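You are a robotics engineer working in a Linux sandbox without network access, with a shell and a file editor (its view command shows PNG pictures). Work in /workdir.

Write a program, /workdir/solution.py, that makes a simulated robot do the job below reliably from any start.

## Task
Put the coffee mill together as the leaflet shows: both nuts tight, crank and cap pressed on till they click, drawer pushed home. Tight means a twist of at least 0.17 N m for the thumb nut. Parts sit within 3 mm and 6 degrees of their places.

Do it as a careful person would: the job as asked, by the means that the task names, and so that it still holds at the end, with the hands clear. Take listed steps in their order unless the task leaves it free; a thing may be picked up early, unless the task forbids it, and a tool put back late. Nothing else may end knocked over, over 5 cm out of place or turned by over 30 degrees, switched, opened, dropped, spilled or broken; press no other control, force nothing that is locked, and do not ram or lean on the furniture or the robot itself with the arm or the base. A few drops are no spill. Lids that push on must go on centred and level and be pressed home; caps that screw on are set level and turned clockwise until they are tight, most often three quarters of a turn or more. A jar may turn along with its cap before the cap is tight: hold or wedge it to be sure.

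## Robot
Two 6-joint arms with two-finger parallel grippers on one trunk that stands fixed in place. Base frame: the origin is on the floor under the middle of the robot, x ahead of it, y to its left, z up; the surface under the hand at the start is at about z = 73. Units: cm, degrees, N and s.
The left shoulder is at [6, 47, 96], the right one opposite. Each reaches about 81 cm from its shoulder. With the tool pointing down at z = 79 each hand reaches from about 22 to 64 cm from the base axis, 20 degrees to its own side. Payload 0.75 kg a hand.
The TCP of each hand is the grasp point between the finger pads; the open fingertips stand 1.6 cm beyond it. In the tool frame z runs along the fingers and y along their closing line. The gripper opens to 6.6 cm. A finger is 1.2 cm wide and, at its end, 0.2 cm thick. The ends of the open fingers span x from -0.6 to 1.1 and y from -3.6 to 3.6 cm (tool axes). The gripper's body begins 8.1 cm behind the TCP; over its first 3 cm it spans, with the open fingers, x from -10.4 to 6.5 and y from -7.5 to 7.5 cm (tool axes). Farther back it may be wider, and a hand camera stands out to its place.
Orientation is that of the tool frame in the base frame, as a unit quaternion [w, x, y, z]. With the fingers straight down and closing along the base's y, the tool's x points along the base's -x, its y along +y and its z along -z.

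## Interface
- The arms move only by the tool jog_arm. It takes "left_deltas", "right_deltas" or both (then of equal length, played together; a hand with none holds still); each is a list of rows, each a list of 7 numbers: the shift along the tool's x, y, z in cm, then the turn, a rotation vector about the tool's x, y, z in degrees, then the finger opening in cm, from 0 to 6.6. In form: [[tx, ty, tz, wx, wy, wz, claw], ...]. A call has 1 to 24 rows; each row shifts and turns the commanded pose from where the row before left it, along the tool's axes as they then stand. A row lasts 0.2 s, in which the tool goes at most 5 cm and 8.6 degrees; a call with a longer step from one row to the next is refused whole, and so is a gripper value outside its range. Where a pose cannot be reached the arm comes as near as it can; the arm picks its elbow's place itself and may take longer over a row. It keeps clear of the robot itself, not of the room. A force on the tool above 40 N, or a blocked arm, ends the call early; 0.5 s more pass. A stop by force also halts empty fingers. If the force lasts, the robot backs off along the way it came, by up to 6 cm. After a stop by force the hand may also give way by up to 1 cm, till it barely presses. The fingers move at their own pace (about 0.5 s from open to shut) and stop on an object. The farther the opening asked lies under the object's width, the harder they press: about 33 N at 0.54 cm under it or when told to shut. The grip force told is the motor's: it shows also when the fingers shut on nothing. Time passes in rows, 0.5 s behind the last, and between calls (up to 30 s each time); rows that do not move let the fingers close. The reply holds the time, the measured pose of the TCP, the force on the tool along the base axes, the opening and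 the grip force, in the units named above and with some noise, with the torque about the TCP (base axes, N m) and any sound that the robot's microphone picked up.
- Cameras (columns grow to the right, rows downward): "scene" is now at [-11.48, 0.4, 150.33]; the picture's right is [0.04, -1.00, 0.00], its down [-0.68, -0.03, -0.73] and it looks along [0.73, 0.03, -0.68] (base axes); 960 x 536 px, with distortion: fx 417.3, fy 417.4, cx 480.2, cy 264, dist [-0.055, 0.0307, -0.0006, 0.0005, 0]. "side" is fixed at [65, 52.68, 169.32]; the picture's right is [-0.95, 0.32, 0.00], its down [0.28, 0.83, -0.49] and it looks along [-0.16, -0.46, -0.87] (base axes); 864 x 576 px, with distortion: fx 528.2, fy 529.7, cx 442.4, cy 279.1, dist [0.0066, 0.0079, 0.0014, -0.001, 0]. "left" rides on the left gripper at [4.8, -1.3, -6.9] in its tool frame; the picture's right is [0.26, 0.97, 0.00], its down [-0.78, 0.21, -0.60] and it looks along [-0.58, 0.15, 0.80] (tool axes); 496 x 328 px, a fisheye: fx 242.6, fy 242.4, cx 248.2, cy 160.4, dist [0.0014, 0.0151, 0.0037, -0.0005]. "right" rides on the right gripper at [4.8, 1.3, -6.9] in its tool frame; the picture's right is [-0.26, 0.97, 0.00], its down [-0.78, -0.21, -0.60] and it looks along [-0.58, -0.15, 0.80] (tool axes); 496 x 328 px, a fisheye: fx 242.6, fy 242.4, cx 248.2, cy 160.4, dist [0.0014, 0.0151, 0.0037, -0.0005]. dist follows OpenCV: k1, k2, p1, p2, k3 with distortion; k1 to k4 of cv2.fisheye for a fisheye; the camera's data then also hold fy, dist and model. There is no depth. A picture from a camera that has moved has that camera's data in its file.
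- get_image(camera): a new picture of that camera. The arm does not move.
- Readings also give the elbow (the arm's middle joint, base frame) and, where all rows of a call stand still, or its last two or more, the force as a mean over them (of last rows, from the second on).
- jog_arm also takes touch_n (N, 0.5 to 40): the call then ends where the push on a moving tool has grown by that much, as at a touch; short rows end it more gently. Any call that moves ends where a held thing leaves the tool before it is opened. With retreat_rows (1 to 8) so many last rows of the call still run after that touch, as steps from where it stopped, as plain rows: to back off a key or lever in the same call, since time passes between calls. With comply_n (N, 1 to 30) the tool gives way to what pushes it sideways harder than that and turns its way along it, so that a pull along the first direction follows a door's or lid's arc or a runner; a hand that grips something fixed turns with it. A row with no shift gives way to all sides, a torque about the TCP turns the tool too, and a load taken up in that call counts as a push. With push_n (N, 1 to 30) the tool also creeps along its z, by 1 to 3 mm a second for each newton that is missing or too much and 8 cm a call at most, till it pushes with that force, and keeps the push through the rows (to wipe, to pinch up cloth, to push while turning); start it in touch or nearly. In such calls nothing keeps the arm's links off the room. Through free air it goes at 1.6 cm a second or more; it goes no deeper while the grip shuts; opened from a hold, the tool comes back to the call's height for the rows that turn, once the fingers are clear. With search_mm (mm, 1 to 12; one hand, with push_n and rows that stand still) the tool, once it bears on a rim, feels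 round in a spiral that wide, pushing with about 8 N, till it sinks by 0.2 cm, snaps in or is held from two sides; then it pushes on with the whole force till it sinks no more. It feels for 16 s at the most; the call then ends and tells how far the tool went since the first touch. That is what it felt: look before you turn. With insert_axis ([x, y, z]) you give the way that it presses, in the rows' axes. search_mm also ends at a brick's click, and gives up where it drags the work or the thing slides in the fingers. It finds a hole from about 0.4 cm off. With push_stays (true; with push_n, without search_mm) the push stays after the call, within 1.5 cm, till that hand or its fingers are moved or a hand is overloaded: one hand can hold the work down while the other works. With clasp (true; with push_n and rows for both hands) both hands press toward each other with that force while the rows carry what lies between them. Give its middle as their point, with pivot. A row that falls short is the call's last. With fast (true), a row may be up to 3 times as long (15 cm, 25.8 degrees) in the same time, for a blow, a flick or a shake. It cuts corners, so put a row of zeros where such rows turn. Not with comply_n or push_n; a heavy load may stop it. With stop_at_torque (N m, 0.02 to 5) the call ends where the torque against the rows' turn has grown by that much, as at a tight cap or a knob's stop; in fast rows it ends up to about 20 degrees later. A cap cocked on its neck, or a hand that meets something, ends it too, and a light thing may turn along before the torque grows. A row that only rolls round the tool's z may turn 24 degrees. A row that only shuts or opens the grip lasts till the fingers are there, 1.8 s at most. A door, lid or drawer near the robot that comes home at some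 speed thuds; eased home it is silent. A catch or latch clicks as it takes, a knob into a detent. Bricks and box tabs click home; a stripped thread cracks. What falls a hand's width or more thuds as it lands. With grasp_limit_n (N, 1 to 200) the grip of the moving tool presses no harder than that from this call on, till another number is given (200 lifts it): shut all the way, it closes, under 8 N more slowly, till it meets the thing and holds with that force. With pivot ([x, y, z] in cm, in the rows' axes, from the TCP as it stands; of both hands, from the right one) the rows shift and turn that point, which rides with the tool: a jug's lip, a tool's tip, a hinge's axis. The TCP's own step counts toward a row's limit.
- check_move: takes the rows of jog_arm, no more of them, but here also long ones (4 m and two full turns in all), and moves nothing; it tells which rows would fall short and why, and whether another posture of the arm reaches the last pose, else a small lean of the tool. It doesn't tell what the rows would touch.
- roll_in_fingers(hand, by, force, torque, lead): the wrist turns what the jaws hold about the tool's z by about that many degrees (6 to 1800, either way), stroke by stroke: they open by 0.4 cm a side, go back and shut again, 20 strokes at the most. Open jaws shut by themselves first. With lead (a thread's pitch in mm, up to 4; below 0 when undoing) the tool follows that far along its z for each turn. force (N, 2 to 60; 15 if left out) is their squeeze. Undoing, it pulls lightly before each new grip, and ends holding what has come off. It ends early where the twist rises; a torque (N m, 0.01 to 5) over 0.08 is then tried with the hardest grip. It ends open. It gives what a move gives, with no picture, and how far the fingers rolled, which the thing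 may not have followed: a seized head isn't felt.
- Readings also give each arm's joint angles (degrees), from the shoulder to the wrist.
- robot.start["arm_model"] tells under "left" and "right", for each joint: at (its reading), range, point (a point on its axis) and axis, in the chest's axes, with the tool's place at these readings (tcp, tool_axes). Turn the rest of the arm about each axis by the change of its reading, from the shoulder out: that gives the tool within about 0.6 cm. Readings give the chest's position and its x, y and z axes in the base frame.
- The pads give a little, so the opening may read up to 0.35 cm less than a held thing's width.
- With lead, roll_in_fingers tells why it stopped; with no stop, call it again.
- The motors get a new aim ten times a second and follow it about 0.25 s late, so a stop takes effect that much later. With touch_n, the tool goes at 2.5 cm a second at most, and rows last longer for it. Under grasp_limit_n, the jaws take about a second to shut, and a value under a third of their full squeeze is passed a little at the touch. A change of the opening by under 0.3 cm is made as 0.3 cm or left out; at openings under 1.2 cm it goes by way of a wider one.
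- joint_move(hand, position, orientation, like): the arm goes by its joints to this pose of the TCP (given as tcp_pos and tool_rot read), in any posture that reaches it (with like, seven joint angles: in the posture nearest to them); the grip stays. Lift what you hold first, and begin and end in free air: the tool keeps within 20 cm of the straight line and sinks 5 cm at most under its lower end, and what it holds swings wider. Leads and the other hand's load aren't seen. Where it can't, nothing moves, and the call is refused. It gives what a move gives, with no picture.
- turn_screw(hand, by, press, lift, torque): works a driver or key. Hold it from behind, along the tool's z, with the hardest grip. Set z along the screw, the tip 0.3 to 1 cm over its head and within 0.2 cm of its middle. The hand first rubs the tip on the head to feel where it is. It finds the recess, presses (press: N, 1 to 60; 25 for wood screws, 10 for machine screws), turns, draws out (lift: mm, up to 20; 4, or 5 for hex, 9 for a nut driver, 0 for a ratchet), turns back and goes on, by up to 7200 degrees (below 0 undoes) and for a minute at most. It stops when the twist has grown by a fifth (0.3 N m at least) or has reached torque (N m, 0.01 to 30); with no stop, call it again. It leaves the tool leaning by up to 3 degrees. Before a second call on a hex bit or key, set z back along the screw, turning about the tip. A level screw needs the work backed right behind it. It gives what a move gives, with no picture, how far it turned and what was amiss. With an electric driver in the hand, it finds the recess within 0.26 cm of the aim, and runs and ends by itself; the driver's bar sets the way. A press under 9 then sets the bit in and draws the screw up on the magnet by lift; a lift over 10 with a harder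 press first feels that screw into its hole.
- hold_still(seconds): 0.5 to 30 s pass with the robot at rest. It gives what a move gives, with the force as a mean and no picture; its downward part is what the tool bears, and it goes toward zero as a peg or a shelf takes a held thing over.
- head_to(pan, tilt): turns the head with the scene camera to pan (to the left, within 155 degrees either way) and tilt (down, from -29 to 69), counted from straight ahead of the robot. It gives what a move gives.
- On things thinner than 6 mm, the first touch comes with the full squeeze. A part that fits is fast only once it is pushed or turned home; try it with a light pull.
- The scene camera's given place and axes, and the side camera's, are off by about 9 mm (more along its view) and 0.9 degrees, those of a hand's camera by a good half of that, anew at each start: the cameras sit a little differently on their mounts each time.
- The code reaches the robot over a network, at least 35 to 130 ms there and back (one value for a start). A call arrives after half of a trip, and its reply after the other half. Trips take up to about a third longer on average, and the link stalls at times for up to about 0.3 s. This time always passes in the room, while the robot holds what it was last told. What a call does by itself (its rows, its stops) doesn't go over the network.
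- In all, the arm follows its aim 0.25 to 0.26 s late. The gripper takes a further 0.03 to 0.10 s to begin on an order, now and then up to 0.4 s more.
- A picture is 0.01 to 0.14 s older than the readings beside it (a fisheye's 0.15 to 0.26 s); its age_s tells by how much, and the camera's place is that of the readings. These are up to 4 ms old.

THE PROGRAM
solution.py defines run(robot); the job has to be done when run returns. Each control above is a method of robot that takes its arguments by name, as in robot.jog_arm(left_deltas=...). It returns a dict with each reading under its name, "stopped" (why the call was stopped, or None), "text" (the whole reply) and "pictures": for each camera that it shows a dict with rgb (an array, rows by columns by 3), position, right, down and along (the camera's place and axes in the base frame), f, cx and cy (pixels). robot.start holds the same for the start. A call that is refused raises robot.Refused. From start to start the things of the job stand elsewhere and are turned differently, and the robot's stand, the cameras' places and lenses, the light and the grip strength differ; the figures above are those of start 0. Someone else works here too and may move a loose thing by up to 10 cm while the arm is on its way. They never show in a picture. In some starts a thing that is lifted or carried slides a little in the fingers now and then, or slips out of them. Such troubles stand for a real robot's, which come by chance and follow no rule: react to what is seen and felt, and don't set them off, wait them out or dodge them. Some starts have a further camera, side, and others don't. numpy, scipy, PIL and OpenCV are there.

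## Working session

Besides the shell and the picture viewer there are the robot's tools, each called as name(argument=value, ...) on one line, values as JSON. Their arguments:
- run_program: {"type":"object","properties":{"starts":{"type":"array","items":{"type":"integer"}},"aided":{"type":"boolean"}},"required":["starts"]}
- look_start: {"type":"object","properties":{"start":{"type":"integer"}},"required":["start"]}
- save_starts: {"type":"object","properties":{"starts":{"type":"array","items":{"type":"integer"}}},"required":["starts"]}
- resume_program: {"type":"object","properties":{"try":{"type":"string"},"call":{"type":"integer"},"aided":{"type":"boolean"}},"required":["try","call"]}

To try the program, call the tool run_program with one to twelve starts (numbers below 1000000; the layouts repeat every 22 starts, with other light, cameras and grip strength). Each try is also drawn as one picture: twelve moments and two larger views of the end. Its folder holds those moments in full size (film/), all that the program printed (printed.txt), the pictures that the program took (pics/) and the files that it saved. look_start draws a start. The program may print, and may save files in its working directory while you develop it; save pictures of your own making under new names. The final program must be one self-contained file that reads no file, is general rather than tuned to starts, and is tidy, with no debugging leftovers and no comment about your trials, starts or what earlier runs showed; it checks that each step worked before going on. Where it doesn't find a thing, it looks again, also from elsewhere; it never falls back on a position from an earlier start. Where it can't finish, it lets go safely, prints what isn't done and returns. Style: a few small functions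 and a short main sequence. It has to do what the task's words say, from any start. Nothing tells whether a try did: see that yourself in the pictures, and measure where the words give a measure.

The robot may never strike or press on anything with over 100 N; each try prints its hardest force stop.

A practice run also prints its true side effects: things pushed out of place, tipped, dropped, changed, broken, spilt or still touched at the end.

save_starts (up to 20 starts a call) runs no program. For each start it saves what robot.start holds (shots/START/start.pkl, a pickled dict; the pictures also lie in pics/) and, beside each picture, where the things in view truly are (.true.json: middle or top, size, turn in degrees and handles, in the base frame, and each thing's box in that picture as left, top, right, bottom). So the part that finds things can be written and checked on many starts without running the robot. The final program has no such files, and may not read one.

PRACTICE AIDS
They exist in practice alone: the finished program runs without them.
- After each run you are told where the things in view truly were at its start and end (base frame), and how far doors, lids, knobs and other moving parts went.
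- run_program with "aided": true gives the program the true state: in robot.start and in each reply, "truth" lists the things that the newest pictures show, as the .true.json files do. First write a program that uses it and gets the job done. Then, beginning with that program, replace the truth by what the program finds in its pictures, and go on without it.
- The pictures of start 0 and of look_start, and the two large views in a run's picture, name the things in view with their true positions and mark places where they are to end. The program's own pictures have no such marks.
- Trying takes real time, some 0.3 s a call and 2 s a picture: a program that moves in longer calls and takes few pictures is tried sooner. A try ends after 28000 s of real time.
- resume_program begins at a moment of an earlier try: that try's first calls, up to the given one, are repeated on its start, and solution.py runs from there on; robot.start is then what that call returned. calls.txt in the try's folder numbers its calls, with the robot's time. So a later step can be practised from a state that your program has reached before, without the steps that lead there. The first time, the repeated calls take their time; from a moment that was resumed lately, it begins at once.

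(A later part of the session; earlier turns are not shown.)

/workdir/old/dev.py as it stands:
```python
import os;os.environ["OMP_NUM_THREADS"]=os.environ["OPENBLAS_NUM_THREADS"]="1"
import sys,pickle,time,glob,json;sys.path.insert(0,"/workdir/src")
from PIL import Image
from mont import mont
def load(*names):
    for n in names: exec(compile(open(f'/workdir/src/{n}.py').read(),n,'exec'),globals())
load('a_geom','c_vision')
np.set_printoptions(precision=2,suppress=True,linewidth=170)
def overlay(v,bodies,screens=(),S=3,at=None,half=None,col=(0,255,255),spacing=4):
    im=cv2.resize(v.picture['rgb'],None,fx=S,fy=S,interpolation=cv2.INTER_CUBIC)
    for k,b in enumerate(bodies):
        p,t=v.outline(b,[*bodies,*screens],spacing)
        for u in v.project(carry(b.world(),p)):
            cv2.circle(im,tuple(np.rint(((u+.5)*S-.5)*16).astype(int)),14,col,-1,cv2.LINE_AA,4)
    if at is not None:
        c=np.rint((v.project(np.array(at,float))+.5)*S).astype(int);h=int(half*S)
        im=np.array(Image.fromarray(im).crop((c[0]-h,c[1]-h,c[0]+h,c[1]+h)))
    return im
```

```bash
cd /workdir && cat src/d_arm.py src/e_plan.py
```

```text
# ---------------------------------------------------------------- the arms

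UPPER_ARM, FOREARM, WRIST_TO_TOOL, ELBOW_OFFSET = 30.58, 30.0, 19.98, 11.25
JOINT_RANGE = np.array([[-120, -80, 30, -165, 12, -168], [120, 68.5, 160, 165, 120, 168]])
WIDE_OPEN = 6.6
TOOL = shift([0.41, 0, -0.12])                    # the fingers' own frame in that of the readings


class Trouble(Exception):
    """Something that stops the present step."""


def forward(shoulder, q):
    waist, lift, elbow, twist, pitch, roll = np.moveaxis(q, -1, 0)
    return (shift(shoulder) @ spin(Z, waist) @ spin(Y, lift + ELBOW_OFFSET) @ shift(UPPER_ARM * Z) @ spin(Y, elbow - ELBOW_OFFSET)
            @ shift(FOREARM * Z) @ spin(Z, twist) @ spin(Y, pitch) @ spin(Z, roll) @ shift(WRIST_TO_TOOL * Z))


def inverse(shoulder, T):
    """The joints for a tool pose; out of reach, the elbow comes out straight."""
    wrist = place(T) - WRIST_TO_TOOL * axis_z(T) - shoulder
    span = np.minimum(norm(wrist, axis=-1), UPPER_ARM + FOREARM - 1e-6)
    elbow = np.degrees(np.arccos(np.clip((span ** 2 - UPPER_ARM ** 2 - FOREARM ** 2) / (2 * UPPER_ARM * FOREARM), -1, 1)))
    lift = angle_between(wrist, Z) - np.degrees(np.arcsin(FOREARM * np.sin(np.radians(elbow)) / span))
    M = spin(Y, -lift - elbow) @ spin(Z, -bearing(wrist)) @ T
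    return np.stack([bearing(wrist), lift - ELBOW_OFFSET, elbow + ELBOW_OFFSET, bearing(axis_z(M)),
                     angle_between(axis_z(M), Z), bearing(M[..., 2, :2] * [-1, 1])], -1)


def lag(q):
    """How far the joints' aims must lead them: the mean, and what friction adds in the way that they move."""
    reach = norm(place(forward(np.zeros(3), q))[:2]) / 60
    return np.array([0, 0.41 - 1.56 * reach, -0.5, 0, -0.1, 0]), np.array([0.11, 0.13 + 0.75 * reach, 0.4, 0.17, 0.14, 0.13])


def strain(q):
    """A cost that grows toward the ends of the joints' useful range and is infinite beyond them."""
    margin = np.minimum(q - JOINT_RANGE[0], JOINT_RANGE[1] - q)
    return np.where(margin.min(-1) > 0, np.exp(-np.abs(margin) / [5, 5, 9, 10, 8, 10]).sum(-1), np.inf)


def finger_section(z):
    """The ends in x and in y of a finger's cross-section."""
    back = (FINGERTIP - z) / 5.3
    return (-0.5 - 1.89 * back, 0.48 + 1.05 * back), (0.52 * back, 0.16 + 2.35 * back)


def finger_shape(side, ends):
    return Shape(Hull("", [(x, side * y, z) for z in ends for x, y in itertools.product(*finger_section(z))]))


def hand_balls():
    """Balls that fill the hand: x, y, z, radius, and the share of the finger opening that adds to y."""
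    balls = [(x, 1.6, z, 1.15) for x in (-1.9, -0.3, 1.3) for z in (-5.2, -7)]
    for z in (1.5, 1.15, 0.7, 0.1, -0.7, -1.6, -2.6, -3.7):
        (left, right), (inner, outer) = finger_section(z)
        r = (outer - inner) / 2
        balls += [(x, inner + r, z, r) for x in np.linspace(left + r, right - r, 3)]
    balls = [(x, side * y, z, r, side / 2) for x, y, z, r in balls for side in (1, -1)]
    balls += [(x, y, -9.7, 1.9, 0) for x in (-1.9, 1.1) for y in (-6, -3, 0, 3, 6)]
    balls += [(x, y, z, 1.9, 0) for x in (-6.3, -9.2) for y in (-1.1, 1.1) for z in (-10.1, -12.7)]
    balls += [(x, y, z, r, 0) for x, z, r in ((4.9, -7.5, 1.3), (3.8, -10, 1.7)) for y in (-1.5, 1.5)]
    return np.array(balls + [(-0.4, 0, z, 3.7, 0) for z in (-13, -17, -21)])


BALLS = hand_balls()
FINGERS = {side: (finger_shape(side, (FINGERTIP, -3.7)), Shape(block("", (-2.7, 2.1), (0.55 * side, 2.65 * side), (-8.1, -3.7))))
           for side in (1, -1)}
PALM = Shape(block("", (-3.4, 2.6), (-7.5, 7.5), (-11, -8)), block("", (-10.8, 2.6), (-2.8, 2.8), (-24, -8.5)))


class Arm:
    """One arm. `hand` is where its fingers truly are: the readings, corrected by `bias` and `tool`.

    `claim` lists joints that it is about to pass, so that the other arm keeps out of the way.
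    """

    def __init__(self, robot, side):
        self.robot, self.side = robot, side
        self.shoulder = np.array([6.0, 47 if side == "left" else -47, 96])
        self.bias, self.tool, self.doubt = np.zeros(6), TOOL, (1.2, 3)
        self.claw, self.load, self.claim, self.clicked = WIDE_OPEN, None, [], False
        self.read(robot.start)
        self.sent = forward(self.shoulder, self.q + lag(self.q)[0])
        self.given_mount = inv(self.told) @ camera_pose(robot.start["pictures"][side])
        self.mount = inv(self.tool) @ self.given_mount

    def pose_at(self, q):
        return forward(self.shoulder, q + self.bias) @ self.tool

    def joints_for(self, hand):
        return inverse(self.shoulder, hand @ inv(self.tool)) - self.bias

    def read(self, reply):
        told = shift(reply[self.side + "_tcp_pos"])
        told[:3, :3] = Rotation.from_quat(np.roll(reply[self.side + "_tool_rot"], -1)).as_matrix()
        self.reply, self.gap, self.force = reply, reply[self.side + "_finger_gap"], np.array(reply[self.side + "_ft_force"])
        self.clicked |= any(sound in reply.get("text", "") for sound in ("snap", "click"))
        self.note(told)

    def note(self, told):
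        self.told, self.q = told, inverse(self.shoulder, told)
        self.hand = Body(None, self.pose_at(self.q), self.doubt)
        self.fingers = [Body(FINGERS[side][k], shift(side * self.gap / 2 * Y), parent=self.hand) for k in (0, 1) for side in (1, -1)]
        if self.load:
            self.load.parent = self.hand

    def position(self):
        return place(self.hand.anchor)

    def corrected(self, pose):
        """A pose from the last fit, as the arm's readings will show it."""
        return self.hand.anchor @ inv(self.hand.pose) @ pose

    def balls(self, q, gap):
        """Centres of the balls that fill hand and forearm at these joints, and their radii."""
        hand = self.pose_at(q)
        centres = carry(hand, BALLS[:, :3] + np.multiply.outer(np.multiply.outer(gap, BALLS[:, 4]), Y))
        elbow = self.shoulder + UPPER_ARM * axis_z(spin(Z, q[..., 0]) @ spin(Y, q[..., 1] + ELBOW_OFFSET))
        forearm = np.linspace(elbow, centres[..., -1, :], 5, endpoint=False, axis=-2)
        return np.concatenate([centres, forearm], -2), np.r_[BALLS[:, 3], [3.7] * 5]

    def play(self, poses, **options):
        """Sends the tool's aim through these poses. Returns why it was stopped, if it was."""
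        rows = []
        for goal in poses:
            start, whole = self.sent, difference(goal, self.sent)
            count = int(max(norm(whole[:3]) / 4.8, norm(whole[3:]) / 8.3)) + 1
            for k in range(1, count + 1):
                step = inv(self.sent) @ nudge(start, whole * k / count)
                row = np.r_[place(step), turn_of(step)].round(2)
                self.sent = self.sent @ shift(row[:3]) @ turn(row[3:])
                rows.append([*row.tolist(), float(self.claw)])
        for first in range(0, len(rows), 24):
            self.read(self.robot.jog_arm(**{self.side + "_deltas": rows[first:first + 24]}, **options))
            if self.reply["stopped"] or "push_n" in options:
                self.sent = self.told
            if self.reply["stopped"]:
                break
        return self.reply["stopped"]

    def lead(self):
        return inverse(self.shoulder, self.sent) - self.q

    def grip(self, claw, **options):
        self.claw = min(claw, WIDE_OPEN)
        return self.play([self.sent] * 2, **options)

    def relax(self):
        """Takes back any push, so that the arm just bears itself where it is."""
        self.play([forward(self.shoulder, self.q + lag(self.q)[0])] * 2)

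    def push(self, direction, force, rows=5, **options):
        """Presses along direction, from where the hand is."""
        return self.play([self.sent] * rows, push_n=force, insert_axis=(direction @ self.sent[:3, :3]).tolist(), **options)

    def follow(self, path, pace=3.5, claw=None, **options):
        """Sets the claw, then moves by these joints at `pace` cm a row, leading each by its sag and play.

        Only options may stop it.
        """
        poses, q, lead = [], self.q, self.lead()
        if claw is not None:
            self.claw, poses = claw, [self.sent]
        for goal in path:
            moves, (sag, play) = np.tanh((goal - q) / 0.3), lag(goal)
            before, lead = lead, sag + play * moves + np.clip(lead - sag, -play, play) * (1 - np.abs(moves))
            count = int(norm((goal - q) * [1.1, 1.1, 0.8, 0.45, 0.45, 0.45]) / pace) + 1
            steps = np.linspace(q, goal, count + 1)[int(np.abs(lead - before).max() < 0.2):]
            poses += list(forward(self.shoulder, steps + lead))
            q = goal
        stopped = self.play(poses + poses[-1:], **options)
        if stopped and not options:
            raise Trouble(f"the {self.side} arm was stopped: {stopped}")
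        if not options:
            self.sent = forward(self.shoulder, self.q + 0.8 * self.lead() + 0.2 * lead)
        return stopped

    def move_straight(self, goal, pace=1.5):
        whole = difference(goal, self.hand.anchor)
        count = int(max(norm(whole[:3]) / 2.5, norm(whole[3:]) / 8)) + 1
        self.follow(self.joints_for(nudge(self.hand.anchor, np.outer(np.arange(1, count + 1) / count, whole))), pace)

    def withdraw(self, step):
        self.move_straight(shift(step) @ self.hand.anchor)

    def twitch(self, step, tip, way):
        """Makes a small step of the tip, as far as it can with joints that need not first cross their play."""
        weight = np.diag([1, 1, 1, 0.1, 0.1, 0.1])
        weight[:3, :3] -= 0.5 * np.outer(way, way)
        slope = weight @ difference(self.pose_at(self.q + np.eye(6)) @ tip, self.hand.anchor @ tip).T
        lead, moves, (sag, play) = self.lead(), np.linalg.solve(slope, weight @ step), lag(self.q)
        ahead = np.clip(play - np.sign(moves) * (lead - sag), 0, 2 * play)
        free = np.abs(moves) > [0, 0.2 * ahead[1] * (moves[1] < 0), 0.15 + 0.2 * ahead[2], 0, 0, 0]
        moves[~free], moves[free] = 0, np.linalg.lstsq(slope[:, free], weight @ step, rcond=0.01)[0]
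        lead += moves + 0.7 * np.tanh(moves / 0.1) * np.clip(play - np.sign(moves) * (lead - sag), 0, 2 * play)
        return self.play([forward(self.shoulder, self.q + lead)])

    def ease(self, goal, tip=np.eye(4), way=Z, tolerance=0.1, pace=0.3, give=0.7):
        """Brings the tip, a frame on the hand, to goal against `way`, steering by the readings in short steps.

        Returns False where it is held up so that its aim gets `give` cm ahead of it.
        """
        ahead, error = 0.0, difference(goal, self.hand.anchor @ tip)
        for _ in range(12 + int(2 * norm(error[:3]) / pace)):
            left = -error[:3] @ way
            aside = error[:3] + left * way
            if left < 0.08 and (norm(aside) < tolerance or left < -0.12):
                break
            advance = np.clip(0.6 * left, 0.08, pace) if left > 0.08 + 1.5 * max(0, norm(aside) - tolerance) else 0
            stopped = self.twitch(np.r_[0.7 * aside - advance * way, 0.5 * error[3:]], tip, way)
            error = difference(goal, self.hand.anchor @ tip)
            ahead = max(0.0, ahead + advance - max(0.0, left + error[:3] @ way))
            if stopped or ahead > give:
                return False
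        return True

    def press(self, tip, way, limit):
        """Presses the tip against `way`, harder step by step, and keeps it from straying, until something clicks."""
        goal = self.hand.anchor @ tip
        for _ in range(30):
            error = difference(goal, self.hand.anchor @ tip)
            stopped = self.twitch(np.r_[error[:3] - (error[:3] @ way + 0.35) * way, error[3:]], tip, way)
            if self.clicked or stopped or self.force @ way > limit:
                break
        self.relax()


# ---------------------------------------------------------------- the bench: what stands where, and how to get round it

ROOM = Shape(block("", (-30, 19.5), (-62, 62), (0, 84)),          # the robot's own stand
             block("", (0, 120), (-90, -60), (0, 200)),           # the wall on the right
             block("", (56, 120), (-90, 90), (124, 200)))         # the cupboard overhead
SURROUNDS = Shape(block("table", (-60, 60), (-90, 90), (-20, TABLE)),  # in the board's frame: the table and the leaflet
                  Hull("", [(x, y, z) for y in (-8, 52) for x, z in ((14, TABLE), (24, 26), (40, 26), (40, TABLE))]))
GRADE = np.r_[np.clip(0.15 + 0.1 * (FINGERTIP - BALLS[:, 2]), 0, 1.3), [1.5] * 5]    # room wanted round each ball


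class Part(Body):
    """A part of the mill, with its `goal` in the box's frame; once it is built in, it has a `seat` and rides on the box."""

    def __init__(self, kind, pose, goal=None):
        super().__init__(kind.shape, pose)
        self.kind, self.goal, self.seat, self.views, self.tried = kind, goal, None, [], []

    def centre(self):
        return carry(self.world(), self.shape.middle)


def distances(points, bodies, limit=7.0):
    """How far each point is from the nearest body, up to limit."""
    flat = points.reshape(-1, 3)
    found = np.full(len(flat), limit)
    for body in bodies:
        for solid in body.shape.solids:
            T = body.world() @ solid.at
            corners = carry(T, solid.corners)
            low, high = corners.min(0) - limit, corners.max(0) + limit
            near = np.flatnonzero((flat[:, 1] > low[1]) & (flat[:, 1] < high[1]) & (flat[:, 2] < high[2]))
            near = near[(flat[near, 0] > low[0]) & (flat[near, 0] < high[0])]
            if len(near):
                found[near] = np.minimum(found[near], solid.distance(carry(inv(T), flat[near])))
    return found.reshape(points.shape[:-1])


class Bench:
    def __init__(self, robot):
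        self.robot, self.random = robot, np.random.default_rng(0)
        self.parts = [Part(kind, np.eye(4), kind.seats[i]) for kind, i in STEPS]
        self.arms = [Arm(robot, side) for side in ("left", "right")]
        self.board = Body(BOARD, shift([55, 0, 74.5]))
        self.mill = Body(BOX, np.eye(4), parent=self.board)
        self.furniture = [Body(ROOM, np.eye(4)), Body(SURROUNDS, np.eye(4), parent=self.board)]

    def other(self, arm):
        return self.arms[1 - self.arms.index(arm)]

    def things(self, but=None):
        return [self.mill, self.board] + [part for part in self.parts if part is not but]

    def seated(self):
        return [part for part in self.parts if part.seat is not None]

    def loose(self):
        return [part for part in self.parts if part.seat is None]

    @contextlib.contextmanager
    def keeping_high(self):
        """Keeps the hands above anything that may lie about unseen."""
        self.furniture.append(Body(Shape(block("", (-24, 18), (-48, 48), (TABLE, 11))), np.eye(4), parent=self.board))
        try:
            yield
        finally:
            self.furniture.pop()

    def snap(self, arm):
        """A view from the arm's camera."""
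        picture = self.robot.get_image(camera=arm.side)["pictures"][arm.side]
        arm.note(camera_pose(picture) @ inv(arm.given_mount))
        other = self.other(arm)
        screens = self.things() + arm.fingers + other.fingers + [Body(PALM, other.hand.pose)]
        return View(picture, Body(None, arm.mount, parent=arm.hand), screens)

    def apart(self, arm, points):
        """How far points are from the other arm, where it is and where it is about to go."""
        other = self.other(arm)
        balls = [other.balls(q, other.gap + 1) for q in (other.q, *other.claim)]
        return np.min([(cdist(points.reshape(-1, 3), centres) - radii).min(1) for centres, radii in balls], 0).reshape(points.shape[:-1])

    def room(self, arm, q):
        """The least free room round the arm and its load at each of these joints."""
        centres, radii = arm.balls(q, arm.gap)
        if arm.load:
            skin = carry(arm.load.pose, arm.load.shape.edges(99 * Z + X, 2.0)[0])
            centres, radii = np.concatenate([centres, carry(arm.pose_at(q), skin)], -2), np.r_[radii, np.zeros(len(skin))]
        free = np.minimum(distances(centres, self.things(but=arm.load) + self.furniture), self.apart(arm, centres) - 1.5)
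        return (free - radii).min(-1)

    def travel(self, arm, goal):
        """Takes the arm to these joints by the safest of several ways: straight, over the top, or first aside."""
        def raised(q, height):
            lifts = q + np.outer(np.arange(40), [0, -1.5, 0.6, 0, 0, 0])
            return lifts[np.argmax(place(arm.pose_at(lifts))[:, 2] > height)]

        def risk(path):
            legs = [(a, b, np.abs(b - a) @ [1, 1, 1, 0.3, 0.3, 0.2]) for a, b in zip([arm.q] + path, path)]
            q = np.concatenate([np.linspace(a, b, int(length / 2.5) + 2)[1:] for a, b, length in legs])
            room = self.room(arm, q)
            return np.exp(-room / 0.6).sum() + 0.003 * len(q), room.min()

        least = min(0, self.room(arm, arm.q[None])[0] - 0.1)
        direct = [[goal]] + [[raised(arm.q, height), raised(goal, height), goal] for height in range(84, 113, 7)]
        asides = arm.joints_for(shift(self.random.normal(0, 6, (40, 3))) @ arm.hand.anchor)
        detours = ([q, raised(q, 98), raised(goal, 98), goal] for q in asides if strain(q) < np.inf)
        for paths in (direct, detours):
            (_, room), path = min(((risk(path), path) for path in paths), key=lambda option: option[0], default=((0, -9), []))
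            if room >= least:
                break
        else:
            raise Trouble(f"no free way for the {arm.side} arm")
        for q in path:
            if np.abs(q - arm.q).max() > 0.5 and not (q is not goal and np.array_equal(q, goal)):
                arm.follow([q], 3.0 if arm.load else 4.0)

    def park(self, arm):
        q = arm.joints_for(shift([33, 0.85 * arm.shoulder[1], 104]) @ aim(0, 0))
        if np.abs(q - arm.q).max() > 3:
            self.travel(arm, q)

    def viewpoint(self, arm, target, azimuth, elevation, distance):
        """Joints from which the arm's camera sees target from about that direction and distance, or None."""
        count, draw = 5000, self.random.uniform
        turns = aim(bearing(target - arm.shoulder) + draw(-90, 90, count), draw(0, 65, count), draw(-170, 170, count))
        rays = turns[:, :3, :3] @ arm.mount[:3, :3] @ unit(np.array([0, -0.17, 1]))
        spans = distance + self.random.exponential(3, count)
        eyes = target - spans[:, None] * rays
        q = arm.joints_for(shift(eyes) @ turns @ shift(-place(arm.mount)))
        cost = angle_between(rays, axis_z(aim(azimuth, 90 - elevation))) + 2.5 * spans + 10 * strain(q) + 0.02 * np.abs(q - arm.q).sum(1)
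        best = [i for i in np.argsort(cost)[:1500] if cost[i] < np.inf]
        screens = [b for b in self.things() if b.shape.distance(carry(inv(b.world()), target[None]))[0] > 0.6]
        for first in range(0, len(best), 25):
            some = best[first:first + 25]
            sight = distances(np.linspace(eyes[some], target, 24)[:-2], screens).min(0)
            free = np.flatnonzero((self.room(arm, q[some]) > 1.8) & (sight > 0.2))
            if len(free):
                return q[some[free[0]]]
        return None

    def look(self, arm, target, azimuth, elevation, distance):
        """A list with the view of target from about there, or with none where the arm cannot get there."""
        q = self.viewpoint(arm, target, azimuth, elevation, distance)
        if q is None:
            return []
        self.travel(arm, q)
        return [self.snap(arm)]

    def look_from_side(self, arm, point, azimuth, elevation, distance):
        """Like look, with a point of the board's frame and an azimuth that are mirrored for the right arm."""
        side = np.sign(arm.shoulder[1])
        return self.look(arm, carry(self.board.pose, np.multiply(point, [1, side, 1])), -side * azimuth, elevation, distance)

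    def hand_costs(self, arm, hands, gaps, shifts, bodies, least=0.0):
        """What it costs to bring the hand, open by gaps, to each of these poses from each of the shifts away."""
        tilt = angle_between(axis_z(hands), -Z)
        cost = np.where(tilt < 82, 0.15 * np.maximum(tilt - 62, 0), np.inf)
        gaps, tight = np.broadcast_to(gaps, cost.shape), np.full(len(cost), np.inf)
        for away in shifts:
            live = np.flatnonzero(cost < np.inf)
            q = arm.joints_for(shift(away) @ hands[live]) if len(live) else np.zeros((0, 6))
            cost[live] += strain(q) / len(shifts)
            live, q = live[cost[live] < np.inf], q[cost[live] < np.inf]
            if not len(live):
                break
            centres, radii = arm.balls(q, gaps[live])
            tight[live] = np.minimum(tight[live], ((distances(centres, bodies, 5.5) - radii) / GRADE).min(1))
            cost[tight < least] = np.inf
        return cost + 3 * np.exp(-1.5 * np.maximum(tight, -1)) + 15 * np.maximum(0.3 - tight, 0)

    def grasp_costs(self, arm, part, pose, shifts, allowed=True, shunned=()):
        """For each grasp of the part at pose: its lowest cost over the part's turns, and that hand pose.

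        A grasp costs more if it would not do with the part tipped a little in the fingers, or is like a shunned one.
        """
        kind = part.kind
        hands, allowed = pose @ kind.turns[:, None] @ kind.grasps, np.broadcast_to(allowed, len(kind.grasps))
        cost = np.full(hands.shape[:2], np.inf)
        cost[:, allowed] = self.hand_costs(
            arm, hands[:, allowed].reshape(-1, 4, 4), np.tile(opening(kind.widths[allowed]), len(hands)), shifts,
            self.things(but=part) + self.furniture + [Body(kind.shape, pose)]).reshape(len(hands), -1)
        for hand in shunned:
            cost += 1.5 * (norm(difference(hand, hands) * [9, 9, 9, 1, 1, 1], axis=-1) < 30)
        best = cost.min(0).reshape(-1, len(LEANS))
        tipped = np.clip(np.max([np.roll(best, steps, 1) for steps in (-2, 2)], 0), best, best + 5)
        return (0.65 * best + 0.35 * tipped).ravel() + 0.15 / kind.depths, hands[cost.argmin(0), np.arange(len(kind.grasps))]

    def free_spot(self, part):
        """The roomiest place on the table that both hands reach."""
        spots = np.array([(x, y, place(self.board.pose)[2] + TABLE) for x in (30, 31.5, 33) for y in np.arange(-14, 15, 2)])
        room = distances(spots + 2 * Z, [p for p in self.parts if p is not part], 13.0)
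        return spots[np.argmax(room - 0.12 * np.abs(spots[:, 1]) - 0.2 * np.abs(spots[:, 0] - 31))]

    def stopovers(self, part, rests):
        """Poses in which the part, lying in one of these ways, may be set down to be taken anew."""
        kind, spot = part.kind, self.free_spot(part)
        return [resting(kind, spin(Z, yaw) @ rest, spot) for rest in rests
                for yaw in range(0, 1 if len(kind.turns) > 2 and abs(rest[2, 2]) > 0.9 else 360, 30)]

    def plan(self, part, seat):
        """The first move of the cheapest chain that takes the part to its seat: arm, grasp, hand pose, next pose."""
        kind, lifts = part.kind, np.outer([0, 1.2, 4], Z)
        taken = [self.grasp_costs(arm, part, part.world(), lifts, shunned=part.tried) for arm in self.arms]
        nodes = [np.array([cost for cost, _ in taken]),
                 np.array([self.grasp_costs(arm, part, seat, seating_shifts(kind), kind.seating)[0] for arm in self.arms])]
        poses = [part.world(), seat]
        if (nodes[0] + nodes[1]).min() > STOPOVER_COST + 1.5:
            poses += self.stopovers(part, [rest for rest in kind.rests if rest[2, 2] > max(-0.5, axis_z(part.world())[2] - 0.6)])
            nodes += [np.array([self.grasp_costs(arm, part, pose, lifts[::2])[0] for arm in self.arms]) for pose in poses[2:]]
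        moves = np.array([[(a + b).min() + STOPOVER_COST for b in nodes] for a in nodes])
        total = moves[0] + shortest_path(moves, directed=False, indices=1)
        step = 1 + np.argmin(total[1:])
        if total[step] == np.inf:
            raise Trouble(f"no way to take the {kind.name}")
        side, grasp = np.unravel_index(np.argmin(nodes[0] + nodes[step]), nodes[0].shape)
        return self.arms[side], grasp, taken[side][1][grasp], poses[step]


STOPOVER_COST = 1.5


def opening(width):
    return np.minimum(width + 1.4, WIDE_OPEN)


def seating_shifts(kind):
    top = kind.gates[0] + 2
    return np.outer(np.linspace(0, top, int(top / 2.5) + 2), kind.way)


def resting(kind, turned, spot):
    """The pose of a part that is turned so and lies with its middle over spot."""
    corners = carry(turned, kind.shape.corners)
    return shift(spot - np.r_[carry(turned, kind.shape.middle)[:2], corners[:, 2].min()]) @ turned
```

```bash
cd /workdir && sed -i 's/s.calls\*.004/s.calls*.02/' t_mock.py && time timeout 560 python3 t_mock.py 1 2>&1 | tail -50
```

```text
 pick burr ring left
1 burr ring 83 1s
 pick bean hopper right
1 bean hopper 135 1s
 pick thumb nut right
1 thumb nut 220 4s
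 pick thumb nut right
1 thumb nut 308 2s
 pick hopper lid right
1 hopper lid 366 1s
 pick setting collar right
Setback: the setting collar does not sit in its place.
 pick setting collar right
1 setting collar 468 3s
 pick mill crank left
 pick mill crank right
 pick mill crank right
 pick mill crank right
Setback: the mill crank would not come to lie right.
 pick mill crank right
 pick mill crank right
 pick mill crank right
 pick mill crank right
Setback: the mill crank would not come to lie right.
 pick mill crank right
 pick mill crank left
 pick mill crank left
 pick mill crank right
Setback: the mill crank would not come to lie right.
 pick mill crank right
 pick mill crank right
 pick mill crank right
 pick mill crank right
Setback: the mill crank would not come to lie right.
 pick mill crank right
 pick mill crank right
 pick mill crank left
 pick mill crank right
Setback: the mill crank would not come to lie right.
Traceback (most recent call last):
  File "/workdir/t_mock.py", line 43, in <module>
    t=time.time();persist(b,build_in,p)
                  ~~~~~~~^^^^^^^^^^^^^^
  File "/workdir/src/g_job.py", line 416, in persist
    return step(bench, *arguments)
  File "/workdir/src/g_job.py", line 239, in build_in
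    arm = fetch(bench, part)
  File "/workdir/src/g_job.py", line 119, in fetch
    raise Trouble(f"the {part.kind.name} would not come to lie right")
dev.Trouble: the mill crank would not come to lie right
real	0m33.150s
user	0m32.436s
sys	0m0.522s
```

```bash
cd /workdir && cat src/f_find.py && cat src/z_debug.py src/y_tools.py
```

```text
# ---------------------------------------------------------------- finding the parts

PAINTS = {"": ((-0.3, 0, 0), (0.6, 0.25, 0.25)),                # mean and spread of the tones, against the board's
          "board": ((-0.03, 0, 0), (0.17, 0.04, 0.047)), "table": ((-0.06, -0.24, -0.29), (0.22, 0.06, 0.05)),
          "brass": ((-0.41, 0.1, 0.55), (0.3, 0.1, 0.2)), "iron": ((-0.8, -0.07, -0.22), (0.3, 0.08, 0.12)),
          "red": ((-0.86, 0.55, 0.2), (0.36, 0.2, 0.11)), "walnut": ((-0.73, 0.1, 0.04), (0.3, 0.08, 0.1)),
          "wood": ((-0.28, 0.04, 0.03), (0.28, 0.06, 0.08)), "steel": ((-0.23, -0.05, -0.15), (0.33, 0.1, 0.14))}
MEANS, SPREADS = np.float32(list(PAINTS.values())).transpose(1, 0, 2)
WORST = np.float32([-0.15 if paint in ("wood", "steel") else -1 for paint in PAINTS])    # these two may look like the ground
SLANTS = np.radians(np.arange(0, 180, 22.5, dtype=np.float32))
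DIRECTIONS = unit(np.array([v for v in itertools.product(range(-2, 3), repeat=3) if max(np.abs(v)) == 2]))
EDGE_POINTS, FACE_POINTS = 36, 24
SURVEY_VIEWS = [((-12, 32, 0), 40, 70, 34), ((6, 34, 0), 10, 65, 34), ((8, 10, 0), 70, 65, 32), ((-14, 8, 0), 50, 70, 34)]


def paints_of(*bodies):
    return np.array([list(PAINTS).index(solid.paint) for body in bodies for solid in body.shape.solids])


def evenly(mask, count):
    found = np.flatnonzero(mask)
    return found[((np.arange(count) + 0.5) * len(found) / count).astype(int)]


@functools.cache
def templates(kind):
    """The part as seen from each of DIRECTIONS: points on its edges, next to those and on its faces; paints; length; area."""
    rows, shape, step = [], kind.shape, kind.shape.radius / 14
    grid = np.mgrid[-14:15, -14:15].reshape(2, -1).T * step
    for direction in DIRECTIONS:
        eye = shape.middle + 25 * direction + 0.01
        points, tangents, shown = shape.edges(eye, step)
        shown[shown] = shape.hits(eye, points[shown] - eye).min(0) > 0.995
        rays = shape.middle - eye + grid @ np.linalg.svd(direction[None])[2][1:]
        hits = shape.hits(eye, rays)
        met = hits.min(0) < np.inf
        edge, face = evenly(shown, EDGE_POINTS), evenly(met, FACE_POINTS)
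        rows.append((np.r_[points[edge], points[edge] + 0.1 * tangents[edge], eye + rays[face] * hits.min(0)[face, None]],
                     paints_of(kind)[hits.argmin(0)[face]], shown.sum() * step, met.sum() * step ** 2))
    return [np.array(column) for column in zip(*rows)]


def paint_odds(colour, expected):
    """For each pixel and paint, from -1 to 1: whether that paint explains the pixel better than the expected one."""
    ground = np.isin(expected, (1, 2))
    colour = colour - (np.median((colour - MEANS[expected])[ground], 0) if ground.any() else 0)
    odds = -3 * np.log1p((((colour[:, :, None] - MEANS) / SPREADS) ** 2).sum(-1) / 3) - np.log(SPREADS).sum(1)
    rival = np.maximum(np.take_along_axis(odds, expected[..., None], 2), odds.max(2, keepdims=True) - 3)
    return np.maximum(np.tanh((odds - rival) / 2), WORST)


def edge_odds(colour):
    """For each pixel and slant, from 0 to 1: how clearly an edge runs there."""
    across, down = [cv2.Sobel(colour, -1, *order, scale=0.125) for order in ((1, 0), (0, 1))]
    a, b, c = (across ** 2).sum(-1), (across * down).sum(-1), (down ** 2).sum(-1)
    clarity = (a + c) / (0.5 * (a + c + cv2.dilate(a + c, np.ones((3, 3)))) + 0.035 ** 2)
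    return clarity[..., None] * (0.5 + 0.5 * np.cos(2 * SLANTS - np.arctan2(-2 * b, c - a)[..., None])) ** 5


class Clues:
    """The edges and paints in a view that the known bodies do not explain."""

    def __init__(self, view, known):
        grid, colour = np.stack(np.meshgrid(*[np.arange(0.5, n, 2) for n in view.size]), -1), tones(view.rgb)
        self.view, self.rays, self.depth = view, view.rays(grid), 999.0 * view.covers(grid)
        expected = np.zeros(self.depth.shape, int)
        for body in known:
            for paint, depth in zip(paints_of(body), self.depths(body)):
                self.depth, expected = np.minimum(depth, self.depth), np.where(depth < self.depth, paint, expected)
        fresh = np.float32(expected > 0)
        for body in [body for body in known if body.shape is not SURROUNDS and paints_of(body).any()]:
            column, row = ((view.project(carry(body.world(), view.outline(body, 2)[0])) + 0.5) // 2).astype(int).T
            fresh[row, column] = 0
        fresh = cv2.erode(fresh, np.ones((3, 3)))[..., None]
        paints = paint_odds(cv2.resize(colour, grid.shape[1::-1], interpolation=cv2.INTER_AREA), expected)
        self.paints = np.float16(paints * (0.3 + 0.7 * fresh))
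        fresh = cv2.resize(fresh, colour.shape[1::-1])[..., None]
        edges = edge_odds(colour) * fresh
        self.edges = {blur: np.float16(cv2.dilate(edges, np.ones((blur, blur))) - 0.3 * fresh) for blur in (3, 5)}

    def depths(self, body):
        T = body.world()
        return body.shape.hits(carry(inv(T), self.view.eye()), self.rays @ T[:3, :3]).reshape(-1, *self.depth.shape)

    def explain(self, body):
        """Takes what shows this body out of account."""
        covered = np.uint8(self.depths(body).min(0) < self.depth + 1)
        self.depth[cv2.dilate(covered, np.ones((3, 3))) > 0] = 0

    def cells(self, points):
        """The pixels of points, their rows and columns, and whether they show."""
        pixels = self.view.project(points)
        column, row = np.moveaxis(np.clip(pixels + 0.5, 0, self.view.size - 1).astype(int), -1, 0)
        return pixels, row, column, norm(points - self.view.eye(), axis=-1) < self.depth[row // 2, column // 2] + 0.7

    def weigh(self, kind, poses, blur=3):
        """For each pose of a part: how much speaks for it here, and how much could."""
        middles, found = carry(poses, kind.shape.middle[None])[:, 0], np.zeros((2, len(poses)))
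        live = self.view.covers(self.view.project(middles), -10)
        poses, rays = poses[live], self.view.eye() - middles[live]
        which = ((rays[:, None] @ poses[:, :3, :3])[:, 0] @ DIRECTIONS.T).argmax(1)
        points, paints, length, area = [column[which] for column in templates(kind)]
        pixels, row, column, shown = self.cells(carry(poses, points))
        edge, ahead, face = slice(EDGE_POINTS), slice(EDGE_POINTS, 2 * EDGE_POINTS), slice(2 * EDGE_POINTS, None)
        slant = np.rint(bearing(pixels[:, ahead] - pixels[:, edge]) / 22.5).astype(int) % 8
        edges = self.edges[blur][row[:, edge], column[:, edge], slant] * shown[:, edge]
        faces = self.paints[row[:, face] // 2, column[:, face] // 2, paints] * shown[:, face]
        found[:, live] = (length * edges.mean(1) + area * faces.mean(1),
                          0.7 * length * shown[:, edge].mean(1) + area * shown[:, face].mean(1))
        return found


def merit(clues, kind, poses, blur=3):
    batches = np.array_split(poses, len(poses) // 1000 + 1)
    score, most = np.hstack([sum(clue.weigh(kind, batch, blur) for clue in clues) for batch in batches])
    return score / (most + 1) ** 0.5


def likeness(clues, part):
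    """The share of the possible evidence that the clues give for the part; below 0 where they speak against it."""
    score, most = sum(clue.weigh(part.kind, part.world()[None])[:, 0] for clue in clues)
    return score / (most + 5)


def ground(points):
    """The height of the table, the board or the box under points of the board's frame."""
    x, y = points[..., 0], points[..., 1]
    on_board = (x > BOARD_X[0]) & (x < BOARD_X[1]) & (y > BOARD_Y[0]) & (y < BOARD_Y[1])
    return np.where(np.maximum(np.abs(x), np.abs(y)) < 5.5, BOX_TOP, np.where(on_board, BOARD_TOP, TABLE))


def settle(bench, kind, guesses):
    """Poses for rows of x, y, yaw, rest and two leans: the part lies on what is under it, or leans on the board's rim."""
    x, y, yaw, rest, lean, heel = guesses.T
    beyond = np.array([x - BOARD_X[1], y - BOARD_Y[1], BOARD_X[0] - x, BOARD_Y[0] - y])
    rim = np.array([Y, -X, -Y, X])[beyond.argmax(0)]
    leaning = (lean > 0) & (beyond.max(0) > -2) & (beyond.max(0) < kind.shape.radius)
    poses = turn(leaning[:, None] * (lean[:, None] * rim + heel[:, None] * np.cross(Z, rim)))
    poses = shift(np.c_[x, y, 0 * x]) @ poses @ spin(Z, yaw) @ np.array(kind.rests)[rest.astype(int)] @ shift(-kind.shape.middle)
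    skin = carry(np.float32(poses), np.float32(kind.skin))
    return bench.board.pose @ shift(np.outer((ground(skin) - skin[..., 2]).max(1), Z)) @ poses


def suspects(bench, kind, clues):
    """Places in the board's frame, drawn by how much the views show there that may be a part of this kind."""
    spots = np.mgrid[-30:20:0.6, -50:50:0.6, 0.7:1].reshape(3, -1).T
    spots[:, 2] += ground(spots)
    votes, count = 0, 0.5
    for clue in clues:
        _, row, column, shown = clue.cells(carry(bench.board.pose, spots))
        votes += shown * (clue.edges[5][row, column].max(1) + 0.5 * clue.paints[row // 2, column // 2][:, paints_of(kind)].max(1))
        count += shown
    weights = np.maximum(votes / count - 0.15, 1e-4)
    return bench.random.choice(spots[:, :2], int(1500 * kind.shape.radius), p=weights / weights.sum())


def recognise(bench, kind, clues, spots):
    """The likeliest poses of a part of this kind with its middle near one of the spots, the best first."""
    draw, count = bench.random, len(spots)
    guesses = np.c_[spots, draw.uniform(0, 360, count), draw.integers(len(kind.rests), size=count),
                    draw.uniform(-45, 45, count) / max(1, kind.shape.radius / 3), draw.normal(0, 5, count)]
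    guesses = guesses[np.argsort(-merit(clues, kind, settle(bench, kind, guesses), 5))]
    guesses = guesses[np.sort(np.unique(guesses[:, :4] // [3, 3, 60, 1], axis=0, return_index=True)[1])]
    for blur, keep, step in ((5, 60, 0.5), (5, 36, 0.35), (5, 24, 0.3), (3, 18, 0.2), (3, 14, 0.15), (3, 12, 0.1)):
        changes = draw.normal(0, step, (30, 6)) * [1, 1, 50 / kind.shape.radius, 0, 20, 20] * np.sign(np.arange(30))[:, None]
        trials = guesses[:keep, None] + changes
        merits = merit(clues, kind, settle(bench, kind, trials.reshape(-1, 6)), blur).reshape(len(trials), -1)
        guesses = trials[np.arange(len(trials)), merits.argmax(1)][np.argsort(-merits.max(1))]
    return settle(bench, kind, guesses)


def gather(bench, views, unknown):
    """The clues in these views, in which the unknown parts hide nothing."""
    for view in views:
        view.screens = [body for body in view.screens if body not in unknown]
    return [Clues(view, view.screens + bench.furniture) for view in views]


def place_parts(bench, clues, parts):
    """Gives each part the pose that the clues speak for most; the surest part first takes its clues from the others."""
    def search(part):
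        poses = np.r_[recognise(bench, part.kind, clues, suspects(bench, part.kind, clues))[:1], part.pose[None]]
        merits = merit(clues, part.kind, poses)
        part.pose = poses[merits.argmax()]
        return merits.max()

    offers = {part: search(part) for part in parts}
    while offers:
        part = max(offers, key=offers.get)
        if merit(clues, part.kind, part.pose[None])[0] < offers[part] - 0.3:
            offers[part] = search(part)
            continue
        del offers[part]
        for clue in clues:
            clue.explain(part)


def survey(bench):
    """Looks the whole bench over, with the head and with both hands, and finds all loose parts."""
    views = []
    with bench.keeping_high():
        for arm in bench.arms:
            bench.park(bench.other(arm))
            arm.grip(WIDE_OPEN)
            for point, azimuth, elevation, distance in SURVEY_VIEWS:
                views += bench.look_from_side(arm, point, azimuth + bench.random.uniform(-15, 15), elevation, distance)
        views.append(overview(bench))
    for view in views[:-1]:
        fit([(view, bench.mill), (view, bench.board)], (4, 3, 2))
    place_parts(bench, gather(bench, views, bench.loose()), bench.loose())


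def overview(bench):
    """The head's view of the bench, with both hands out of the way."""
    for arm in bench.arms:
        bench.park(arm)
    view = scene_view(bench)
    register(view, view.camera, [bench.mill, bench.board], 20)
    return view


def examine(bench, part):
    """Looks closely at the part from two sides and sees just how it lies. Returns whether it is there."""
    arm = min(bench.arms, key=lambda arm: norm(arm.shoulder - part.centre()))
    arm.grip(WIDE_OPEN)
    toward, views = bearing(part.centre() - arm.shoulder) + bench.random.uniform(-10, 10), []
    for aside, elevation in ((-40, 55), (40, 50)):
        views += bench.look(arm, part.centre(), toward + aside, elevation, 11 + part.shape.radius)
    return len(views) > 0 and identify(bench, part, views)


def identify(bench, part, views):
    """Fits the part's likeliest poses near its last one to the views and keeps the best. Returns whether that is good."""
    clues, kind, results = gather(bench, views, [part]), part.kind, []
    spots = carry(inv(bench.board.pose), part.centre())[:2] + bench.random.normal(0, 0.6, (int(600 * kind.shape.radius), 2))
    for pose in [*recognise(bench, kind, clues, spots), part.pose]:
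        if pose is part.pose or all(norm(turn_of(pose @ kind.turns @ inv(other)), axis=1).min() > 12 for _, other in results):
            trial = Part(kind, pose).loosen((0.5, 8))
            results.append((fit([(view, trial) for view in views], (7, 5, 4, 3, 2, 2)) + likeness(clues, trial), trial.pose))
    part.pose, part.views = max(results, key=lambda result: result[0])[1], views
    fair = 0.38 if WORST[paints_of(kind)].max() > -1 else 0.5
    return fit([(view, part.loosen((0.3, 4))) for view in views], (3, 2, 2)) > fair and likeness(clues, part) > fair - 0.23


def locate(bench, part):
    """Finds out just how the part lies; looks the bench over anew where anything is not where it was."""
    for attempt in range(4):
        clues = gather(bench, [overview(bench)], bench.loose())
        if attempt or any(likeness(clues, other) < -0.1 for other in bench.loose()):
            survey(bench)
        if examine(bench, part):
            return
    raise Trouble(f"the {part.kind.name} was not found")


import os, pickle, time, traceback
from PIL import Image
np.set_printoptions(precision=2, suppress=True, linewidth=200)
LOGF = open('log.txt', 'w')
T0 = time.time()
def log(*a):
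    print('%4d %4.0f %4.0f' % (Spy.count, time.time() - T0, time.process_time()), *a, file=LOGF, flush=True)
class Spy:
    count = 0; truth = {}; pic = 0; rows = []; F = None
    def __init__(s, robot):
        s.robot, s.start, s.Refused = robot, robot.start, robot.Refused
        s.see(robot.start)
    def see(s, d):
        if d.get('truth'):
            Spy.last = d['truth']
            for name in {t['name'] for t in d['truth']}:
                ts = [t for t in d['truth'] if t['name'] == name]
                if name == 'thumb nut' and len(ts) == 1 and len(Spy.truth.get(name, [])) == 2: ts.append(max(Spy.truth[name], key=lambda t: norm(np.subtract(t['centre'], ts[0]['centre']))))
                Spy.truth[name] = ts
            if Spy.F is None and 'mill box' in Spy.truth: Spy.F = true_mill(Spy.truth['mill box'])
    def __getattr__(s, name):
        f = getattr(s.robot, name)
        def call(**k):
            if time.time() - T0 > 5400: raise SystemError('out of time')
            d = f(**k); Spy.count += 1; s.see(d)
            if name == 'jog_arm':
                side = 'left' if 'left_deltas' in k else 'right'; rows = k[side + '_deltas']
                Spy.rows.append((side, rows, {a: b for a, b in k.items() if 'deltas' not in a}, {a: b for a, b in d.items() if a.startswith(side) or a in ('stopped', 'time_s')}))
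                odd = [l for l in d['text'].split('\n') if l and not l.startswith(('left', 'right', 'chest', 'head', 'time_s', 'stops so far'))]
                opts = {a: b for a, b in k.items() if 'deltas' not in a}
                log('   jog', side[0], len(rows), 'claw', round(rows[-1][6], 2), opts or '', 'pos', d[side + '_tcp_pos'], 'F', d[side + '_ft_force'], 'M', d[side + '_torque'], 'gap', d[side + '_finger_gap'], d[side + '_finger_force'], '!!' + str(odd) if odd else '')
            elif name == 'get_image': Spy.pic += 1
            return d
        return call
def traced(f, show=lambda *a, **k: ''):
    def g(*a, **k):
        log('>', f.__name__, show(*a, **k))
        try: return f(*a, **k)
        except Trouble as e: log('TROUBLE in', f.__name__, e); raise
    g.__name__ = f.__name__
    return g
def shot(tag, views, bodies, at, half=90):
    ims = [overlay(v, bodies, S=3, at=at, half=half) for v in views]
    if ims: Image.fromarray(np.concatenate(ims, 1)).save('o_%04d_%s.jpg' % (Spy.count, tag), quality=85)
def pose_text(T): return '%s tilt %.1f@%.0f yaw %.1f' % (place(T), angle_between(axis_z(T), Z), bearing(axis_z(T)), bearing(T[:, 0]))
def true_near(bench, part):
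    if Spy.F is None: return ''
    M = true_mill(Spy.truth['mill box']); est = carry(inv(bench.mill.world()), part.centre())
    t = min(Spy.truth.get(part.kind.name, [dict(centre=[0, 0, 0], tilt=0, yaw=0)]), key=lambda t: norm(carry(inv(M), np.array(t['centre'])) - est)); c = carry(inv(M), np.array(t['centre']))
    return 'true %s tilt %s yaw %s err %s' % (c.round(1), t['tilt'], t['yaw'], est - c)
_track = track
def track(bench, views, *bodies):
    _track(bench, views, *bodies); bench.views = views
    if not bodies and bench.seated() and bench.seated()[-1].kind in (CRANK, CAP) and len(views) == 1:
        p = bench.seated()[-1]; log('  top', difference(p.pose, p.goal), 'sup %.2f' % p.support, true_near(bench, p)); shot('top', views, [bench.mill] + bench.seated(), place(p.world()))
    if not bodies and bench.seated() and bench.seated()[-1].kind is NUT and len(views) == 1:
        nut = bench.seated()[-1]; log('  nut z %.2f sup %.2f' % (nut.pose[2, 3] - nut.goal[2, 3] + THREAD, nut.support), true_near(bench, nut), 'mill', difference(bench.mill.pose, np.eye(4))[[0, 1, 5]])
        if Spy.pic % 3 == 0: shot('nut', views, [bench.mill] + bench.seated(), nut.centre())
_measure = measure
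def measure(bench, arm, seat, gate=0):
    r = _measure(bench, arm, seat, gate); p = arm.load
    log('  measure', p.kind.name, 'off', difference(arm.hand.anchor @ p.pose, r[0]), 'sup %.2f box %.2f' % (p.support, bench.mill.support), 'lean', *[turn_of(s.pose @ inv(s.seat))[:2] for s in bench.seated()[:1]], 'mill', difference(bench.mill.pose, np.eye(4))[[0, 1, 5]], true_near(bench, p))
    shot('measure', bench.views, [bench.mill, p] + bench.seated(), place(p.world()))
    return r
_sits = sits
def sits(bench, p, views):
    r = _sits(bench, p, views); log('  sits', p.kind.name, r, difference(inv(bench.mill.world()) @ p.pose, p.goal), 'sup %.2f' % p.support, p.points, true_near(bench, p)); shot('sits', views, [bench.mill, p], p.centre()); return r
_study = study_load
def study_load(bench, arm):
    v = _study(bench, arm); p = arm.load
    log('  study', p.kind.name, 'sup %.2f' % p.support, 'moved', difference(p.pose, p.anchor), 'gap', arm.gap)
    if Spy.fresh or norm(difference(p.pose, p.anchor)[:3]) > .3: shot('study', [v], [p], p.centre(), 110)
    Spy.fresh = False; return v
Spy.fresh = True
_identify = identify
def identify(bench, p, views):
    r = _identify(bench, p, views); log('  identify', p.kind.name, r, 'sup %.2f' % p.support, pose_text(p.pose), true_near(bench, p)); shot('locate', views, [p], p.centre(), 70); Spy.fresh = True; return r
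_place = place_parts
def place_parts(bench, clues, parts):
    _place(bench, clues, parts)
    for p in parts: log('  found', p.kind.name, carry(inv(bench.board.pose), p.centre()), true_near(bench, p))
_ease = Arm.ease
def ease(self, goal, *a, **k):
    tip = a[0] if a else np.eye(4); c = Spy.count; e = place(goal) - place(self.hand.anchor @ tip); ok = _ease(self, goal, *a, **k); log('  eased', ok, Spy.count - c, e, 'left', difference(goal, self.hand.anchor @ tip)); return ok
Arm.ease = ease
_follow = Arm.follow
def follow(self, path, *a, **k):
    r = _follow(self, path, *a, **k); log('   followed', self.side, 'q', self.q.round(0), 'miss', path[-1] - self.q, place(self.pose_at(path[-1])) - self.position()); return r
Arm.follow = follow
pick = traced(pick, lambda b, arm, part, g, hand: '%s %s tilt %.0f az %.0f %s depth %.2f' % (arm.side, part.kind.name, angle_between(axis_z(hand), -Z), bearing(axis_z(hand)), '^' if hand[2, 0] > 0 else 'v', part.kind.depths[g]))
_gap = drawer_gap
def drawer_gap(bench, p):
    try: r = _gap(bench, p)
    finally: shot('gap', bench.views, [bench.mill, p], carry(p.world(), np.array([0, -9, 2.])))
    log('  gap %.2f sup %.2f' % (r, p.support), p.points, len(bench.views), true_near(bench, p)); return r
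_press = Arm.press
def press(self, *a):
    c = Spy.count; _press(self, *a); log('  pressed', self.clicked, Spy.count - c, self.side, 'tilt %.0f az %.0f' % (angle_between(axis_z(self.hand.anchor), -Z), bearing(axis_z(self.hand.anchor))), Spy.rows[-2][3][self.side + '_ft_force'])
Arm.press = press
set_down, insert, let_go, hold_down, survey, recover, fetch, locate, get_ready = map(traced, (set_down, insert, let_go, hold_down, survey, recover, fetch, locate, get_ready)); FINISH = {k: traced(f) for k, f in FINISH.items()}; pass_gate = traced(pass_gate, lambda b, a, s, g: g)

def checkpoint(b, step):
    pack = dict(mill=b.mill.pose, board=b.board.pose, parts=[(p.pose, p.seat) for p in b.parts], random=b.random, arms=[{k: getattr(a, k) for k in ('bias', 'tool', 'doubt', 'claw', 'sent', 'given_mount', 'mount', 'told', 'gap', 'force')} for a in b.arms])
    pickle.dump(dict(bench=pack, step=step, count=Spy.count, F=Spy.F, truth=Spy.truth, key=Spy.key), open('ck_%s.pkl' % step, 'wb'))
    log('CHECKPOINT', step, 'call', Spy.count)
def restore(robot, path):
    D = pickle.load(open(path, 'rb')); s = D['bench']; Spy.count, Spy.F = D['count'], D['F']; Spy.truth = {**D['truth'], **Spy.truth}; Spy.key = D['key']
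    robot.start = dict(robot.start, pictures={k: dict(position=np.zeros(3), right=X, down=Y, along=Z) for k in ('left', 'right')})
    if 'left_tcp_pos' not in robot.start: robot.start = dict(robot.hold_still(seconds=0.5), pictures=robot.start['pictures'])
    b = Bench(robot); b.mill.pose = s['mill']; b.board.pose = s['board']; b.random = s['random']
    for a, d in zip(b.arms, s['arms']): a.__dict__.update(d); a.read(robot.start)
    for p, (p.pose, p.seat) in zip(b.parts, s['parts']):
        if p.seat is not None: p.parent = b.mill
    return b, D['step']

def run(robot):
    robot = Spy(robot); step = -1
    try:
        if RESUME and robot.start.get('time_s', 1) > 0: bench, first = restore(robot, RESUME)
        else:
            bench, first, Spy.key = Bench(robot), 0, 0
            persist(bench, get_ready)
            for arm in bench.arms: log('bias', arm.bias, difference(arm.tool, TOOL))
            persist(bench, survey)
        jobs = [(f, p) for p in bench.parts for f in [build_in] + ([FINISH[p.kind]] if p.kind in FINISH else [])]; skip = list(SKIP)
        for step, (f, p) in list(enumerate(jobs))[first:LAST]:
            checkpoint(bench, step)
            try:
                if step not in skip: persist(bench, f, p)
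            except SystemError: raise
            except Exception:
                log(traceback.format_exc()); print('FAILED step', step, traceback.format_exc()[-80:]); recover(bench)
                if f is build_in: skip += list(range(step, 13 if step < 13 else 15))
        checkpoint(bench, LAST); recover(bench); print('done')
    except Exception:
        log(traceback.format_exc()); print('step', step, traceback.format_exc()[-100:])
    pickle.dump((Spy.rows, {k: v for k, v in robot.start.items() if k != 'pictures'}), open('rows.pkl', 'wb'))


KINDS = {k.name: k for k, _ in STEPS}
def overlay(v,bodies,S=3,at=None,half=None,col=(0,255,255),spacing=4):
    from PIL import Image
    im=cv2.resize(v.picture['rgb'],None,fx=S,fy=S,interpolation=cv2.INTER_CUBIC)
    for k,b in enumerate(bodies):
        p,t=v.outline(b,spacing)
        for u in v.project(carry(b.world(),p)):
            cv2.circle(im,tuple(np.rint(((u+.5)*S-.5)*16).astype(int)),12,col,-1,cv2.LINE_AA,4)
    if at is not None:
        c=np.rint((v.project(np.array(at,float))+.5)*S).astype(int);h=int(half*S)
        im=np.array(Image.fromarray(im).crop((c[0]-h,c[1]-h,c[0]+h,c[1]+h)))
    return im
def true_mill(truth):
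    t=[t for t in truth if t['name']=='mill box'][0];return shift([t['centre'][0],t['centre'][1],74.5])@spin(Z,t['yaw']+90)
def true_poses(t,F):
    """candidate poses of a truth entry, the most likely first"""
    k=KINDS[t['name']];mid=shift(-k.shape.middle);c=shift(t['centre']);yaw=t['yaw']+(180 if k is DRAWER else 0)*0
    if t['tilt'] in (0,180): Ts=[c@spin(Z,yaw+a)@spin(X,t['tilt'])@mid for a in ((0,180) if k is DRAWER else (0,))];return Ts
    if k is CRANK and t['tilt']>60: Ts=[c@spin(Z,yaw)@spin(Y,a)@spin(X,s*t['tilt'])@mid for s in(1,-1) for a in range(-15,16,3)]
    elif t['tilt']>80: Ts=[c@spin(Z,yaw+a)@spin(X,t['tilt'])@mid for a in range(0,360,15)]
    else: Ts=[c@spin(Z,a)@spin(X,t['tilt'])@spin(Z,yaw+b-a)@mid for a in range(0,360,10) for b in ((0,180) if k is DRAWER else (0,))]
    G=[Body(BOARD,F),Body(Shape(SURROUNDS.solids[0]),F)];pts=np.r_[k.shape.corners,k.shape.edges(99*Z+X,.3)[0]]
    def pen(T):
        d=np.array([distances(carry(T,pts),[g]).min() for g in G]);return abs(d.min())+(.3*abs(d.max()) if t['tilt']<80 else 0)
    return sorted(Ts,key=pen)
```

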